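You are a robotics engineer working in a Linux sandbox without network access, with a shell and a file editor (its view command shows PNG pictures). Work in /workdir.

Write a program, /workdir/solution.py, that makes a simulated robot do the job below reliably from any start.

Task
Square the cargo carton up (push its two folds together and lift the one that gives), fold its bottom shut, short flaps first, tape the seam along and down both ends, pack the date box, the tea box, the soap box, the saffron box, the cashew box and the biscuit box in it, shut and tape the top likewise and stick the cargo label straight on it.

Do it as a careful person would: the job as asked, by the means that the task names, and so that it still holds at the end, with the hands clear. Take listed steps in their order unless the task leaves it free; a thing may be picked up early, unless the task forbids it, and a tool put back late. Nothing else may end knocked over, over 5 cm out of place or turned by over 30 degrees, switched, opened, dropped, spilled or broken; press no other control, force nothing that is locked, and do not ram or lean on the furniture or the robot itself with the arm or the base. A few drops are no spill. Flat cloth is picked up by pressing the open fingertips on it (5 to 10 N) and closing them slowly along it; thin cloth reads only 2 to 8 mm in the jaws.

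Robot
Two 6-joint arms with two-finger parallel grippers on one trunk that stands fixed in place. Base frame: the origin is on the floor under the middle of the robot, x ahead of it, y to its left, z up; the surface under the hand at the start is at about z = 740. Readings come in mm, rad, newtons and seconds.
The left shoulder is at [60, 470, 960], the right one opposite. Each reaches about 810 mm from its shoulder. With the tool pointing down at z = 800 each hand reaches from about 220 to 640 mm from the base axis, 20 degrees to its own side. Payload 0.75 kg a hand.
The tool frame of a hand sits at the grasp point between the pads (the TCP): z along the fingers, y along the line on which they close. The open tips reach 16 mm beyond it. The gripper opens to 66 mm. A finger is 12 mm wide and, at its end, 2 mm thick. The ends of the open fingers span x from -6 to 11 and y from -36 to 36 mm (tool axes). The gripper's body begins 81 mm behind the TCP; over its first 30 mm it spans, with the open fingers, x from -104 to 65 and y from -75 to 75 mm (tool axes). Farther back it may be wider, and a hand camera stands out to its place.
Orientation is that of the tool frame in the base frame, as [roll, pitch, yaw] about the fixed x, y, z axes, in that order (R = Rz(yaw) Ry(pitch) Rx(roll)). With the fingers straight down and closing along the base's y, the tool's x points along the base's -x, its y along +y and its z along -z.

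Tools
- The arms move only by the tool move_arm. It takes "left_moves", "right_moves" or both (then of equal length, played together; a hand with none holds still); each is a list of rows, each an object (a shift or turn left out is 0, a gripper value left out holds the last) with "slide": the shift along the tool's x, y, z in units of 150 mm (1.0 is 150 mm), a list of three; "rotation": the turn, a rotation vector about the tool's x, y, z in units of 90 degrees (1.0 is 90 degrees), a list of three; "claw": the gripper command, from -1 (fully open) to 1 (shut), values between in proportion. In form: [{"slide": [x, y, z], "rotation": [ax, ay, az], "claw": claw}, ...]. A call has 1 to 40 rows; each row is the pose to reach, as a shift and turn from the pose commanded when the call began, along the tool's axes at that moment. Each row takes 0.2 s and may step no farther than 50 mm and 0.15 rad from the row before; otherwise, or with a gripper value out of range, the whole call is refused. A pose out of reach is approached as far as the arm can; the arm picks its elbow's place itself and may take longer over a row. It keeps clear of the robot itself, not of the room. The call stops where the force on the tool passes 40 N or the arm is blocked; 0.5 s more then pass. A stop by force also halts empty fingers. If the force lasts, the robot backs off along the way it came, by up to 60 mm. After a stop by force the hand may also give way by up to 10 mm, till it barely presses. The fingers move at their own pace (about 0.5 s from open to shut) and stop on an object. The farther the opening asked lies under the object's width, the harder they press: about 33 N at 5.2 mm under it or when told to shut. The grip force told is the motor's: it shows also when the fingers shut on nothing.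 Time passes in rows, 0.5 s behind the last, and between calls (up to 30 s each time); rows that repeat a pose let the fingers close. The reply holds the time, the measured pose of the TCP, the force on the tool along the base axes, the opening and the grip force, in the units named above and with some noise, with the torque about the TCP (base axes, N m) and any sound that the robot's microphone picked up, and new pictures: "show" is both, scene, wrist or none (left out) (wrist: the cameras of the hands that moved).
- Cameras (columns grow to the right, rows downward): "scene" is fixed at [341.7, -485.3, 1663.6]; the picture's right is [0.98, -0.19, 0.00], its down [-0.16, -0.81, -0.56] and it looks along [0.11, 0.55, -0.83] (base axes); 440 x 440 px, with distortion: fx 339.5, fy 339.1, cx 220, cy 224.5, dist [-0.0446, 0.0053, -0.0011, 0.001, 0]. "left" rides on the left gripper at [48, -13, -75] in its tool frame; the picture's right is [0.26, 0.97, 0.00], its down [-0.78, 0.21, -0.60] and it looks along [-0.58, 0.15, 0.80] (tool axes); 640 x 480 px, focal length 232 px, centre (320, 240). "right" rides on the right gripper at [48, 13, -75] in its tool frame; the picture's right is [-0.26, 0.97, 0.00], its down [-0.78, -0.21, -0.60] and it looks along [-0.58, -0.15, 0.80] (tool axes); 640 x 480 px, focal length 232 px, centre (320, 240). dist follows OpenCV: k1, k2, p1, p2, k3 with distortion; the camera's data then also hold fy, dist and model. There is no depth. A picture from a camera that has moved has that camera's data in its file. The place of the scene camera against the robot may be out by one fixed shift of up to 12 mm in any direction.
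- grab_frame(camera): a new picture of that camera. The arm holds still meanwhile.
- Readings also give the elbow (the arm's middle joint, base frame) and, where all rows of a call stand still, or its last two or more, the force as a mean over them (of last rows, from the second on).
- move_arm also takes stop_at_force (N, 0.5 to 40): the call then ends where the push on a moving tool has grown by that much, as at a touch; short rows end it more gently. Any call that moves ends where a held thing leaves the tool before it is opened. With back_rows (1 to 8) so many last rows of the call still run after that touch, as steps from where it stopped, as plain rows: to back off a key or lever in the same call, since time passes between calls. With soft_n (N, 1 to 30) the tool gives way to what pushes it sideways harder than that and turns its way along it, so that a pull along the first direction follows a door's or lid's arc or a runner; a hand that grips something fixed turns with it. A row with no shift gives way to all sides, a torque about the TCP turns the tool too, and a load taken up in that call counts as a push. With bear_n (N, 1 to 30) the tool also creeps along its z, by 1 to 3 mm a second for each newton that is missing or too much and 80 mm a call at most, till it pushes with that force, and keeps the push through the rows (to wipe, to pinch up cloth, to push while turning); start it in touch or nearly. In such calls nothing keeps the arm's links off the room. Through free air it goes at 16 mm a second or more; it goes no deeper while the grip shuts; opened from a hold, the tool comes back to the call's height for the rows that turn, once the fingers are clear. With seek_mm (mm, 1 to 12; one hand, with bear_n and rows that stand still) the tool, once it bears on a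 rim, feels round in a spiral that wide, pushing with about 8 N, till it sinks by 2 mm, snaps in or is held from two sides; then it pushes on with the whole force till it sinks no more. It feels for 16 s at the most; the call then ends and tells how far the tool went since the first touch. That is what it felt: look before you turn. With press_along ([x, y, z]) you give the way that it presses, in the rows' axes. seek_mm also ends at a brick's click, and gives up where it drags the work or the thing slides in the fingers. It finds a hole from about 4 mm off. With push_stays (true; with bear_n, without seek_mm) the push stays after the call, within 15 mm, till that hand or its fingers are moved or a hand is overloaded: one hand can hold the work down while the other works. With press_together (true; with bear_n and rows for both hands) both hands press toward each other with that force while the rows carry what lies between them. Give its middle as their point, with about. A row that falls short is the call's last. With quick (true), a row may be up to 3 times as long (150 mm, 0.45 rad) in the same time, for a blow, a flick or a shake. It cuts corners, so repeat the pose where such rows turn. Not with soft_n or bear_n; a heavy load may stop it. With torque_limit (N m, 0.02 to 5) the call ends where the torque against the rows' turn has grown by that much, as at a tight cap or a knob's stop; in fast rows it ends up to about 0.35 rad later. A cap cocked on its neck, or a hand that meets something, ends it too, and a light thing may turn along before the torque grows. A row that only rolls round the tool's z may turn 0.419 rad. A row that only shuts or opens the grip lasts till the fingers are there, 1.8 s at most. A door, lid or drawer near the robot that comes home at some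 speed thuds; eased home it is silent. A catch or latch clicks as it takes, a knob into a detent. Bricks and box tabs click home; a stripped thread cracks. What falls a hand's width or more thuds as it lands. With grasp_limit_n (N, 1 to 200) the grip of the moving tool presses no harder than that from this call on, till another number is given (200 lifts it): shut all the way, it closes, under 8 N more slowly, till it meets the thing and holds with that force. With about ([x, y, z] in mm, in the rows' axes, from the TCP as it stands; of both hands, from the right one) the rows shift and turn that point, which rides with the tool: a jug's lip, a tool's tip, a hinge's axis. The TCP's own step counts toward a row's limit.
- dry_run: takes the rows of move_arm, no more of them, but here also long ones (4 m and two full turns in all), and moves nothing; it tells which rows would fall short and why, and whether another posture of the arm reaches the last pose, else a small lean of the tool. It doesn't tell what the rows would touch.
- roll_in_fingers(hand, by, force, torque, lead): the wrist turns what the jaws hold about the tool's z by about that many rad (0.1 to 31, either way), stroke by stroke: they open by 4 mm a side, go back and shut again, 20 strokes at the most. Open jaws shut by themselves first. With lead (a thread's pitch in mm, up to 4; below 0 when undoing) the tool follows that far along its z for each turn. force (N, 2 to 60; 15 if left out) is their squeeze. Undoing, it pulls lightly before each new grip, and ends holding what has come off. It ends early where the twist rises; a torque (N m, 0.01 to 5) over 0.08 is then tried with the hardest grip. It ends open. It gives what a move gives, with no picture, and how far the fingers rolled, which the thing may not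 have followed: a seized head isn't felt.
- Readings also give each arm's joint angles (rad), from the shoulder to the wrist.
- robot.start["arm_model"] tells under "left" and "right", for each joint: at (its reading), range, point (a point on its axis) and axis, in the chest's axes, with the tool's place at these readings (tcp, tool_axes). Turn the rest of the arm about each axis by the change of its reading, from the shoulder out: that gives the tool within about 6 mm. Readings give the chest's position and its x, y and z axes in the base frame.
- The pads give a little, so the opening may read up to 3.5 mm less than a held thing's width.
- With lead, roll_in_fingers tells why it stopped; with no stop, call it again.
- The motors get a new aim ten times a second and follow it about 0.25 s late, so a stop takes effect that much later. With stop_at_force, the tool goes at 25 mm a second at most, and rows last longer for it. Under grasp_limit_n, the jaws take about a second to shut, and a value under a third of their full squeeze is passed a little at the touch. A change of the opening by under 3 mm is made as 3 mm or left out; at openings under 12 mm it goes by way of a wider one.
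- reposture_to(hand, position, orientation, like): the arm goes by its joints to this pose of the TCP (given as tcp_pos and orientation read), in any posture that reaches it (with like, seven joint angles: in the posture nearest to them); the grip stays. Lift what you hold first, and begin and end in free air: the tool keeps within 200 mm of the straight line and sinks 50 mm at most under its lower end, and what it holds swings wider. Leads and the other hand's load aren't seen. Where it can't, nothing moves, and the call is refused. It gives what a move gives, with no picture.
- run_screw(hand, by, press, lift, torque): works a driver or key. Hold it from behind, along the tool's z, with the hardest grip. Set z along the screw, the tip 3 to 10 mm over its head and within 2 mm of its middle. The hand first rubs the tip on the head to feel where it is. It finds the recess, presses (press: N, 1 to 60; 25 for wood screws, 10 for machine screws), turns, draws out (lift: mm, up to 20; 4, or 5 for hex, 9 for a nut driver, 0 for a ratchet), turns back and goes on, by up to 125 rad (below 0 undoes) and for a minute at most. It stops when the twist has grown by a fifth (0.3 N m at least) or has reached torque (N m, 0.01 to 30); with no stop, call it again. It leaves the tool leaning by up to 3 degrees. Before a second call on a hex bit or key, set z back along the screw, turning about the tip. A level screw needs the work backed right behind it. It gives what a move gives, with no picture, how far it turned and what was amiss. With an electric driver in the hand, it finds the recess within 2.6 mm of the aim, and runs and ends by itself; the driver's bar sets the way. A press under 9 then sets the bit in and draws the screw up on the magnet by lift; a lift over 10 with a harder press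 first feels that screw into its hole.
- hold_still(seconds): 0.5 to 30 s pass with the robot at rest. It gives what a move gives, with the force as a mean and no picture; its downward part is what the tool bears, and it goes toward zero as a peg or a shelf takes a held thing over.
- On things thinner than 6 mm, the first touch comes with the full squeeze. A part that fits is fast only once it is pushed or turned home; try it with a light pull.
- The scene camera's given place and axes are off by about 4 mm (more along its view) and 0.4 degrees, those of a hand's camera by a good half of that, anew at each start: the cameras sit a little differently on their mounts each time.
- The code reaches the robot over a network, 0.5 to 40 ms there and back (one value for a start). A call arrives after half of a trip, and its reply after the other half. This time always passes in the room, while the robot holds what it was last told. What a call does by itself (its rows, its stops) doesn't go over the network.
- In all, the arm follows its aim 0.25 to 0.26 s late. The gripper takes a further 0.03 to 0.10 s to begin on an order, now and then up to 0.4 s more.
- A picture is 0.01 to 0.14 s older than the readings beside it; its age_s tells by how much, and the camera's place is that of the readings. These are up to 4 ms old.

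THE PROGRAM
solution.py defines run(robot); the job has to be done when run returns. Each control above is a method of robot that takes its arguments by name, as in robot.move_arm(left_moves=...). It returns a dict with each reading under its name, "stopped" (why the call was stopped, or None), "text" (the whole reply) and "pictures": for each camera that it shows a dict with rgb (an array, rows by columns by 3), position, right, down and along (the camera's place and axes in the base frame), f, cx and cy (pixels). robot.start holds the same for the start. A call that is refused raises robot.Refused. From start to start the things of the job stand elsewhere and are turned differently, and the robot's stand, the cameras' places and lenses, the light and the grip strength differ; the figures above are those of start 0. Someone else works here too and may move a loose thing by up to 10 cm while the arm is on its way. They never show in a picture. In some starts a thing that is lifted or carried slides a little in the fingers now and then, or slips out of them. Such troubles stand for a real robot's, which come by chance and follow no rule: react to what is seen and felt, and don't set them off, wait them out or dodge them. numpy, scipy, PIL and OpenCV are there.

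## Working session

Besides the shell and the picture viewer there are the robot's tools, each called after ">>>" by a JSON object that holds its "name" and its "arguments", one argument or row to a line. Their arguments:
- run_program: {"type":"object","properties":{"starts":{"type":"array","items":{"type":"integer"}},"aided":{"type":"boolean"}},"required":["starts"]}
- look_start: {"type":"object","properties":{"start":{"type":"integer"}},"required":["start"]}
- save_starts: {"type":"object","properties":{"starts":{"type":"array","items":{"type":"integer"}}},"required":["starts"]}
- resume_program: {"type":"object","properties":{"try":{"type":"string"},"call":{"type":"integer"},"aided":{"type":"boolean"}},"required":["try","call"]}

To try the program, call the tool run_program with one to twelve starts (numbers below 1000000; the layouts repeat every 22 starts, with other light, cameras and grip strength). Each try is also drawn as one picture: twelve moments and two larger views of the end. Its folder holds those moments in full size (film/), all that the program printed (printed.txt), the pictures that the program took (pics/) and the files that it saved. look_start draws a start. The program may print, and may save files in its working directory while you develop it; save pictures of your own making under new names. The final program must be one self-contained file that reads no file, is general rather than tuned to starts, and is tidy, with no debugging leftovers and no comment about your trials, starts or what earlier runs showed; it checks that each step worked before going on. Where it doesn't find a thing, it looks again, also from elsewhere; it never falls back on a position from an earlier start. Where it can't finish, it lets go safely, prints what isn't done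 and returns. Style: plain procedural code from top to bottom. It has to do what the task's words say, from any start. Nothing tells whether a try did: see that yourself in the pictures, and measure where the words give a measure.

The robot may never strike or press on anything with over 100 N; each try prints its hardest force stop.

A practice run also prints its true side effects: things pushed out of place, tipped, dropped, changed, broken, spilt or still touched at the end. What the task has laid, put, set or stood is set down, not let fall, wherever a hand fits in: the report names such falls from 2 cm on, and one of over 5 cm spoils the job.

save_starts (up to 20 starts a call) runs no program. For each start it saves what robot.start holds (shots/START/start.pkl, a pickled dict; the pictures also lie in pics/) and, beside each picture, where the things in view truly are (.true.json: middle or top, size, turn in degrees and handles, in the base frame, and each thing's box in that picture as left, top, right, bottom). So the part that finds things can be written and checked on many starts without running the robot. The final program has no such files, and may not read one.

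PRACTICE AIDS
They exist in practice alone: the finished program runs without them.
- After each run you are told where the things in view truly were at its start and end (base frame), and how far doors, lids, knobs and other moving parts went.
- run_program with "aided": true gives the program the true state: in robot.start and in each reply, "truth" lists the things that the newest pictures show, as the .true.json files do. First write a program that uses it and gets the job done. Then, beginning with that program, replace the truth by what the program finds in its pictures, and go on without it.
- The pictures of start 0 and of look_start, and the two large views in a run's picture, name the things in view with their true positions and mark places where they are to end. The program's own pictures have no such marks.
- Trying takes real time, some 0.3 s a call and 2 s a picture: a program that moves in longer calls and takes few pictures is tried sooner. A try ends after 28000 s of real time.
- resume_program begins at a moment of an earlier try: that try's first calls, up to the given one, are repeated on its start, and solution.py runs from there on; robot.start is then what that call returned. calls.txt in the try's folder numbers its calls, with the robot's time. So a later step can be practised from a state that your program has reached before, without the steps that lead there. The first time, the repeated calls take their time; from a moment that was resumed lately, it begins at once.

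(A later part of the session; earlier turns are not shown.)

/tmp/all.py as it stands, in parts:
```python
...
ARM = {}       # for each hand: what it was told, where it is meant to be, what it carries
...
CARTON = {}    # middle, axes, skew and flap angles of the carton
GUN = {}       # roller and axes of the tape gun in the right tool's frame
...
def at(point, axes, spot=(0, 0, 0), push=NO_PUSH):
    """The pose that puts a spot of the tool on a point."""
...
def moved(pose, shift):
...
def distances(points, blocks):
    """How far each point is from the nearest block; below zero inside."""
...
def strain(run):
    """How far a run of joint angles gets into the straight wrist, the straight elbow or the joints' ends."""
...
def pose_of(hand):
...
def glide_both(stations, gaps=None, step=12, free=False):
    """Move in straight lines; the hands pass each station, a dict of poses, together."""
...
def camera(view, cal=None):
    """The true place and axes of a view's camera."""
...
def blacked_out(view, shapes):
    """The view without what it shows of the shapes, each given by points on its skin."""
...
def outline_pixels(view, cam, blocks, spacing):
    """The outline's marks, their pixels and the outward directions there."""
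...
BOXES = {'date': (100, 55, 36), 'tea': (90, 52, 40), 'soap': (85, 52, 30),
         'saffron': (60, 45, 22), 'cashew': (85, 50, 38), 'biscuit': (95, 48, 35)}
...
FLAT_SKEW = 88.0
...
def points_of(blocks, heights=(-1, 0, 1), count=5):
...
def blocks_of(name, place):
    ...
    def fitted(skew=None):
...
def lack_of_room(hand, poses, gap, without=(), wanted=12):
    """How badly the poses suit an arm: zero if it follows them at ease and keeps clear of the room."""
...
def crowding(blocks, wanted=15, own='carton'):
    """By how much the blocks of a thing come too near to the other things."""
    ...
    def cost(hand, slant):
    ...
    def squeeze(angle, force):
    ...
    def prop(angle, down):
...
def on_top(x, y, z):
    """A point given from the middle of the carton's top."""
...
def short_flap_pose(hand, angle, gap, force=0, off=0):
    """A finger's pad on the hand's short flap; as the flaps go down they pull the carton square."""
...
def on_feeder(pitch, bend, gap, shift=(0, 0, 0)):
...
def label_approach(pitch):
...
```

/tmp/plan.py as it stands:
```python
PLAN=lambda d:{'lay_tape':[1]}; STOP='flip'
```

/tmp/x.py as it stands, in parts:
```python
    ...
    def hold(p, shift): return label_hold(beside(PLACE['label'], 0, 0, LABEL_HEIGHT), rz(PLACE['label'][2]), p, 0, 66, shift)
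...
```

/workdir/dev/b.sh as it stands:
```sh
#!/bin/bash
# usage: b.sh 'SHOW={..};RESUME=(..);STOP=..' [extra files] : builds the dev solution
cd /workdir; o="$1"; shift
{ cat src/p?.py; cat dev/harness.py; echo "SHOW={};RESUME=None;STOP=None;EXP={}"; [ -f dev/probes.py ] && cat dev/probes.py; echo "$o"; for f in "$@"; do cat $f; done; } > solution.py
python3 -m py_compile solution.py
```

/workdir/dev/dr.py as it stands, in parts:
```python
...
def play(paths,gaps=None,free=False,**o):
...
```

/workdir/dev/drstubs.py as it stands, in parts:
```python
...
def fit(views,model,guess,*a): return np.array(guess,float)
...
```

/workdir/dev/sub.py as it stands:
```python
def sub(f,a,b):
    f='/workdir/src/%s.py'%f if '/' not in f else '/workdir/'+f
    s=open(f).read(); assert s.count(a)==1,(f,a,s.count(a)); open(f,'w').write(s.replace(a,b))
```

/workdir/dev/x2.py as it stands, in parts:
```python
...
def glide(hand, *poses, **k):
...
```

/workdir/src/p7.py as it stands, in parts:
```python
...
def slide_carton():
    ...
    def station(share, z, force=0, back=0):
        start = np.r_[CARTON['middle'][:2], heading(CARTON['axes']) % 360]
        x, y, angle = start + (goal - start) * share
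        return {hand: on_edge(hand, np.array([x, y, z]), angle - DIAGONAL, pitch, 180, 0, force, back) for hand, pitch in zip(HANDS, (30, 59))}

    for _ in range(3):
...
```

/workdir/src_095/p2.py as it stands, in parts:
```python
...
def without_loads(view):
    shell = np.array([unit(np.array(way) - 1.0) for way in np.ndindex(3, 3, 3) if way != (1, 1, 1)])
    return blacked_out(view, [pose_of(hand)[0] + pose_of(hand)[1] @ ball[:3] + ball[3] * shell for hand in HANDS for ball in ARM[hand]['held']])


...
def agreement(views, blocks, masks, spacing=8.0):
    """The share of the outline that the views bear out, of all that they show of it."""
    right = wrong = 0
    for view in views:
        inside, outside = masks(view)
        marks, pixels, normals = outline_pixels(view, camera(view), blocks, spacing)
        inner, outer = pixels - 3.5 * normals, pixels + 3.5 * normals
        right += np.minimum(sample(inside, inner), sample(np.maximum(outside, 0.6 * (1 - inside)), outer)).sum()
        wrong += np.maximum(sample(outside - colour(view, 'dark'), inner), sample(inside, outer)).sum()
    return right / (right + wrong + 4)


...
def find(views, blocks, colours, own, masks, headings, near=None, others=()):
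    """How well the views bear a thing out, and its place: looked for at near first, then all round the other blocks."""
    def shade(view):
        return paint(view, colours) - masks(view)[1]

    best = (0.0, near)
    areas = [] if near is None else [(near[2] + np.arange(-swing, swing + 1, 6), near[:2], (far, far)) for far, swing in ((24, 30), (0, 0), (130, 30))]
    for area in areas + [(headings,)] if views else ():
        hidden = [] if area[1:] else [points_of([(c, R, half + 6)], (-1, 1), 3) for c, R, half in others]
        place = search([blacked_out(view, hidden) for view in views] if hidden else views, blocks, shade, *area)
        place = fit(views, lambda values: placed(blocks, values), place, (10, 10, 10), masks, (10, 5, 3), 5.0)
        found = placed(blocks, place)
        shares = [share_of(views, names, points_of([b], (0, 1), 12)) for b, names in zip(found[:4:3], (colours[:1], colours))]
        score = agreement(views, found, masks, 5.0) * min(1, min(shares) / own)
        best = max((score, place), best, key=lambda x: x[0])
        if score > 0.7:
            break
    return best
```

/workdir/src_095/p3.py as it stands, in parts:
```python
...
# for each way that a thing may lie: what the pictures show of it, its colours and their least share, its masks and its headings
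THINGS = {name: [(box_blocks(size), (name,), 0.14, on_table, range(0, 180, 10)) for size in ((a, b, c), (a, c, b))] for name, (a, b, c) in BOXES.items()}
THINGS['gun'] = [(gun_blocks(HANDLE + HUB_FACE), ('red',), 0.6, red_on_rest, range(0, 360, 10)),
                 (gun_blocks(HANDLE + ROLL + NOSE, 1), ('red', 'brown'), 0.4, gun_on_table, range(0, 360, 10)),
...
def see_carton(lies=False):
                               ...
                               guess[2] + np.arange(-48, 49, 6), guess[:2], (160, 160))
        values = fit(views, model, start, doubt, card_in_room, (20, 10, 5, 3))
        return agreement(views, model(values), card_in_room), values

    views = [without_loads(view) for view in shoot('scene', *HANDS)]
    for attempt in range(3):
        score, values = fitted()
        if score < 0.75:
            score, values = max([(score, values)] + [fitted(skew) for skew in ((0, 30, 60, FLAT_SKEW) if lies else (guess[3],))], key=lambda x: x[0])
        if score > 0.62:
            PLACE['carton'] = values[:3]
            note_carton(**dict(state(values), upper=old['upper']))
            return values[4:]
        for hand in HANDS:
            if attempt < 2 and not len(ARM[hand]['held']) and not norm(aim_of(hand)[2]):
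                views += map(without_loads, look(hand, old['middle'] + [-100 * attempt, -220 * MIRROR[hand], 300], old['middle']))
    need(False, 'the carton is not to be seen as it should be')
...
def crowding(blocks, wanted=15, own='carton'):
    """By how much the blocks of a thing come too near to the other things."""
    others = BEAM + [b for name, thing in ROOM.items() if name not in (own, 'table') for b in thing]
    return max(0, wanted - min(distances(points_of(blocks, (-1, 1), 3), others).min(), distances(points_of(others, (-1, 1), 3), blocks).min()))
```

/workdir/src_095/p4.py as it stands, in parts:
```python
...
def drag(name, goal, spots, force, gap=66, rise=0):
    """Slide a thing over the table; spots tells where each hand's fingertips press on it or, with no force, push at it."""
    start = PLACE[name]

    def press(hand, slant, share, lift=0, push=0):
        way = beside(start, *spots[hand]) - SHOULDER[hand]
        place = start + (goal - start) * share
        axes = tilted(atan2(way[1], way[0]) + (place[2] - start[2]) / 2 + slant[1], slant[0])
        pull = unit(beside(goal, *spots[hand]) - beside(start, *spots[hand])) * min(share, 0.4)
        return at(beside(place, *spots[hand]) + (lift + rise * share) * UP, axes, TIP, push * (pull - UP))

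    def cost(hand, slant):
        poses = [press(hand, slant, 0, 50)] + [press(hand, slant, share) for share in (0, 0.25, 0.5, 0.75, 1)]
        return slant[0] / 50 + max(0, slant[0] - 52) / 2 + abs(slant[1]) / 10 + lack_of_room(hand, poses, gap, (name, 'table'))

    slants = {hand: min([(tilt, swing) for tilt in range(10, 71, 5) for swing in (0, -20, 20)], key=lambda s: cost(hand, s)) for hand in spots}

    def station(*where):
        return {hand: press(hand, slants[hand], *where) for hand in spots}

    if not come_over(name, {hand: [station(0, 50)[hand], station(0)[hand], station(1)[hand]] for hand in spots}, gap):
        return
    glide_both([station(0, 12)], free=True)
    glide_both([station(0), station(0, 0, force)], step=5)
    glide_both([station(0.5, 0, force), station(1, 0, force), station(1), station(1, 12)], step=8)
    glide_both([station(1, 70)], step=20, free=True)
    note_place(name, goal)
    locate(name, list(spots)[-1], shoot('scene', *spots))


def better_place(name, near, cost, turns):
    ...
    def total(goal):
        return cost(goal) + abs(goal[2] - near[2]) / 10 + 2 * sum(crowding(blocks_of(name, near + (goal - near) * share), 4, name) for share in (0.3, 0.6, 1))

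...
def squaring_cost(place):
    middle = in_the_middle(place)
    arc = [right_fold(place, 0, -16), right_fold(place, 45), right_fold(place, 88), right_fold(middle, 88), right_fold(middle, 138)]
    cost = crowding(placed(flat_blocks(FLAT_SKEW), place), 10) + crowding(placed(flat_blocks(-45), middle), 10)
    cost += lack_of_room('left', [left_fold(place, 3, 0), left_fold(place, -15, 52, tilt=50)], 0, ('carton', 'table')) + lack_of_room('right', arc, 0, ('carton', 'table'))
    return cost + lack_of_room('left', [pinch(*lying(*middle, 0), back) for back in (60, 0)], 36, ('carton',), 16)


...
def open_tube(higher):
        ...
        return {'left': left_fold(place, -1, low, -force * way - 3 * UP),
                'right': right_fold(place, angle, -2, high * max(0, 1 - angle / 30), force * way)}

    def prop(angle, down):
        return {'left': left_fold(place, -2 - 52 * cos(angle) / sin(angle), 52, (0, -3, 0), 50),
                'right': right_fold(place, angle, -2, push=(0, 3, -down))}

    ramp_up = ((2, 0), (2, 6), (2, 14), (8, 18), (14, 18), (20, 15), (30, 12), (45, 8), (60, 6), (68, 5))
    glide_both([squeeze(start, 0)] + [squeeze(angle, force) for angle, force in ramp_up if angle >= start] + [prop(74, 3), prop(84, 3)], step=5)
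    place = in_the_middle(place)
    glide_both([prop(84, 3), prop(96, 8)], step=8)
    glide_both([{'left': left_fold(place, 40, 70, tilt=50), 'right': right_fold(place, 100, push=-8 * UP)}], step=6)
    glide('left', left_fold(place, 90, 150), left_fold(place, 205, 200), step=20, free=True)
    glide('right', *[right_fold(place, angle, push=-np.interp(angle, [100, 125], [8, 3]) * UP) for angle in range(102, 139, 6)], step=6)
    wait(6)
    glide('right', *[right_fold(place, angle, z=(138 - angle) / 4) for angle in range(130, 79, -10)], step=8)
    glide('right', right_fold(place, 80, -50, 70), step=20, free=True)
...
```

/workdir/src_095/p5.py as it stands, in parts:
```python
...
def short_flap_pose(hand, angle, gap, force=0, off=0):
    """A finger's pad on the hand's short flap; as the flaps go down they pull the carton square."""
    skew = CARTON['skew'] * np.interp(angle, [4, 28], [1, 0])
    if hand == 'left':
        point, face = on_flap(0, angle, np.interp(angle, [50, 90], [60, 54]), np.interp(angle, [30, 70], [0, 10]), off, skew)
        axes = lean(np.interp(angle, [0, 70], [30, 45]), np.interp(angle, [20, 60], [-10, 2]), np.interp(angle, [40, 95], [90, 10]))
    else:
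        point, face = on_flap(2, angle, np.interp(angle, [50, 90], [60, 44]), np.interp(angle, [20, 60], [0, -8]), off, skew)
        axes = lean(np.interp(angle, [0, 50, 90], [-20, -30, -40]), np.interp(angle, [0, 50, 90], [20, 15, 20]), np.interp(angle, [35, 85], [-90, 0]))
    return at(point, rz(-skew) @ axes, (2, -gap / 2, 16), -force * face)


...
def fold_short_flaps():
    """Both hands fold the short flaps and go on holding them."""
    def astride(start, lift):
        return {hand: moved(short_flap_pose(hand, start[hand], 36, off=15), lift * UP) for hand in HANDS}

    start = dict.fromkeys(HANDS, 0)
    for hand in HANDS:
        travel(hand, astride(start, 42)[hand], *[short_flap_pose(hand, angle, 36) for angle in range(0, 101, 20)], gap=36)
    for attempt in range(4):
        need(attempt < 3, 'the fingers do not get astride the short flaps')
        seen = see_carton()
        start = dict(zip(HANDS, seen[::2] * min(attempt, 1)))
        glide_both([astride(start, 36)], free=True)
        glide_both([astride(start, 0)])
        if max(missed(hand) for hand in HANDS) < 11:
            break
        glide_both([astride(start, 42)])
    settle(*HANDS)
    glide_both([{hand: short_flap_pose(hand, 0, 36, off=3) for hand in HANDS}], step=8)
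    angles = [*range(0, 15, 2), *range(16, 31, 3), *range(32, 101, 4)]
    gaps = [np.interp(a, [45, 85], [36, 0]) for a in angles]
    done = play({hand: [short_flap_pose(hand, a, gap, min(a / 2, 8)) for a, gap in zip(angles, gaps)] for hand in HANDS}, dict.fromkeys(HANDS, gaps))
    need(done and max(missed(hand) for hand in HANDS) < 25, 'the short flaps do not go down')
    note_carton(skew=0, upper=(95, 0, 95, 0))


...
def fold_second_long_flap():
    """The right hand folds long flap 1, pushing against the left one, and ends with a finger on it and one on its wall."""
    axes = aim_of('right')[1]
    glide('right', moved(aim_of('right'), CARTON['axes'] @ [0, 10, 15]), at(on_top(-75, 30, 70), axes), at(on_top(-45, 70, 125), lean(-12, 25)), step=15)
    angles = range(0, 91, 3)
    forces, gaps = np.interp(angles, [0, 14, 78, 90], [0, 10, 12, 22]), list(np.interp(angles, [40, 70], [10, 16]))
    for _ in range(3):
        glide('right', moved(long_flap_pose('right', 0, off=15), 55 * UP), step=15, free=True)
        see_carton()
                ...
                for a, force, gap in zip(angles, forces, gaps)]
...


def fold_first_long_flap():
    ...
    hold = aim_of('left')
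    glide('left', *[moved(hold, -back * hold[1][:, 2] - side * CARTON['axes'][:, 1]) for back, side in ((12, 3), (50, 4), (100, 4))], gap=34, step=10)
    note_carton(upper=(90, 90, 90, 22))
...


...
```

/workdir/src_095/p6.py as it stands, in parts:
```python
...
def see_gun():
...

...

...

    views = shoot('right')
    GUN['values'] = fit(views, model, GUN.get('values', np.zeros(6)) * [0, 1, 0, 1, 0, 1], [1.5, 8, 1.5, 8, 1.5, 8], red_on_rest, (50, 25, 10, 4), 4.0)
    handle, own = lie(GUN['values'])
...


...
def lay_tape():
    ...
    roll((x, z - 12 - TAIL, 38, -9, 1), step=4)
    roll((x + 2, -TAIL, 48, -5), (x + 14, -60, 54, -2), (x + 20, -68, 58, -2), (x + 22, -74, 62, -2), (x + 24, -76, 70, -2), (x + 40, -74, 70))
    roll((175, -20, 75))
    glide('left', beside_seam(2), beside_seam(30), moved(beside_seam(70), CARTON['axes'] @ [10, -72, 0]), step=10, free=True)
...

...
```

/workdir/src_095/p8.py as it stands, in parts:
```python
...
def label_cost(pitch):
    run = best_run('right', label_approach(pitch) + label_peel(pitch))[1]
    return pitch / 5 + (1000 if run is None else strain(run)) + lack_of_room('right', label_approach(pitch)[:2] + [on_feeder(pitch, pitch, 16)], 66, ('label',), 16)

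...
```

```bash
cd /workdir; cat > /tmp/e.py <<'E'
exec(open('/workdir/dev/sub.py').read())
sub('p2',"""    return blacked_out(view, [pose_of(hand)[0] + pose_of(hand)[1] @ ball[:3] + ball[3] * shell for hand in HANDS for ball in ARM[hand]['held']])""",
"""    return blacked_out(view, [pose_of(hand)[0] + pose_of(hand)[1] @ ball[:3] + ball[3] * shell
                              for hand in HANDS for ball in ARM[hand]['held']])""")
sub('p2',"""near[:2], (far, far)) for far, swing in""","""near[:2], (far, far))
                                     for far, swing in""")
sub('p2',"        marks, pixels, normals = outline_pixels(view, camera(view), blocks, spacing)\n        inner","        _, pixels, normals = outline_pixels(view, camera(view), blocks, spacing)\n        inner")
sub('p3',"for size in ((a, b, c), (a, c, b))] for name","for size in ((a, b, c), (a, c, b))]\n          for name")
sub('p3',"""            score, values = max([(score, values)] + [fitted(skew) for skew in ((0, 30, 60, FLAT_SKEW) if lies else (guess[3],))], key=lambda x: x[0])""",
"""            skews = (0, 30, 60, FLAT_SKEW) if lies else (guess[3],)
            score, values = max([(score, values)] + [fitted(skew) for skew in skews], key=lambda x: x[0])""")
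sub('p3',"""    return max(0, wanted - min(distances(points_of(blocks, (-1, 1), 3), others).min(), distances(points_of(others, (-1, 1), 3), blocks).min()))""",
"""    return max(0, wanted - min(distances(points_of(a, (-1, 1), 3), b).min() for a, b in ((blocks, others), (others, blocks))))""")
sub('p4',"""    slants = {hand: min([(tilt, swing) for tilt in range(10, 71, 5) for swing in (0, -20, 20)], key=lambda s: cost(hand, s)) for hand in spots}""",
"""    choices = [(tilt, swing) for tilt in range(10, 71, 5) for swing in (0, -20, 20)]
    slants = {hand: min(choices, key=lambda slant: cost(hand, slant)) for hand in spots}""")
sub('p4',"""        return cost(goal) + abs(goal[2] - near[2]) / 10 + 2 * sum(crowding(blocks_of(name, near + (goal - near) * share), 4, name) for share in (0.3, 0.6, 1))""",
"""        in_the_way = sum(crowding(blocks_of(name, near + (goal - near) * share), 4, name) for share in (0.3, 0.6, 1))
        return cost(goal) + abs(goal[2] - near[2]) / 10 + 2 * in_the_way""")
sub('p4',"0, ('carton', 'table')) + lack_of_room('right', arc","0, ('carton', 'table'))\n    cost += lack_of_room('right', arc")
sub('p4',"""    glide_both([squeeze(start, 0)] + [squeeze(angle, force) for angle, force in ramp_up if angle >= start] + [prop(74, 3), prop(84, 3)], step=5)""",
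"""    rising = [squeeze(angle, force) for angle, force in ramp_up if angle >= start]
    glide_both([squeeze(start, 0), *rising, prop(74, 3), prop(84, 3)], step=5)""")
sub('p5',"[20, 15, 20]), np.interp(angle, [35, 85], [-90, 0]))","[20, 15, 20]),\n                    np.interp(angle, [35, 85], [-90, 0]))")
sub('p5',"""    done = play({hand: [short_flap_pose(hand, a, gap, min(a / 2, 8)) for a, gap in zip(angles, gaps)] for hand in HANDS}, dict.fromkeys(HANDS, gaps))""",
"""    paths = {hand: [short_flap_pose(hand, a, gap, min(a / 2, 8)) for a, gap in zip(angles, gaps)] for hand in HANDS}
    done = play(paths, dict.fromkeys(HANDS, gaps))""")
sub('p5',"at(on_top(-75, 30, 70), axes), at(on_top(-45","at(on_top(-75, 30, 70), axes),\n          at(on_top(-45")
sub('p5',"""    glide('left', *[moved(hold, -back * hold[1][:, 2] - side * CARTON['axes'][:, 1]) for back, side in ((12, 3), (50, 4), (100, 4))], gap=34, step=10)""",
"""    way_out = [moved(hold, -back * hold[1][:, 2] - side * CARTON['axes'][:, 1]) for back, side in ((12, 3), (50, 4), (100, 4))]
    glide('left', *way_out, gap=34, step=10)""")
sub('p6',"""    GUN['values'] = fit(views, model, GUN.get('values', np.zeros(6)) * [0, 1, 0, 1, 0, 1], [1.5,""",
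"""    guess = GUN.get('values', np.zeros(6)) * [0, 1, 0, 1, 0, 1]
    GUN['values'] = fit(views, model, guess, [1.5,""")
sub('p6',"(x + 22, -74, 62, -2), (x + 24","(x + 22, -74, 62, -2),\n         (x + 24")
sub('p7',"180, 0, force, back) for hand, pitch in zip(HANDS, (30, 59))}","180, 0, force, back)\n                for hand, pitch in zip(HANDS, (30, 59))}")
sub('p8',"""    return pitch / 5 + (1000 if run is None else strain(run)) + lack_of_room('right', label_approach(pitch)[:2] + [on_feeder(pitch, pitch, 16)], 66, ('label',), 16)""",
"""    cramped = lack_of_room('right', label_approach(pitch)[:2] + [on_feeder(pitch, pitch, 16)], 66, ('label',), 16)
    return pitch / 5 + (1000 if run is None else strain(run)) + cramped""")
sub('p4','''spots tells where each hand's fingertips press on it or, with no force, push at it."""''','''spots tells where the fingertips press on it or, with no force, push at it as they rise."""''')
E
python3 /tmp/e.py; awk 'length>140 {print FILENAME":"FNR}' src/p?.py; cat >> dev/drstubs.py <<'E'
_li=look_inside
def look_inside(b):
    _li(b); D['li']=D.get('li',0)+1; return {n:np.full(4,float(D['li'])) for n in BOXES}
E
python3 dev/dr.py all 2>&1 | grep -c FAIL; echo "PLAN=lambda d:{'lay_box':[1,5,7]}; STOP='slide'" > /tmp/plan.py; grep -n "lay_box" dev/x2.py; dev/b.sh "SHOW={}" dev/x2.py /tmp/plan.py
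```

```text
0
```

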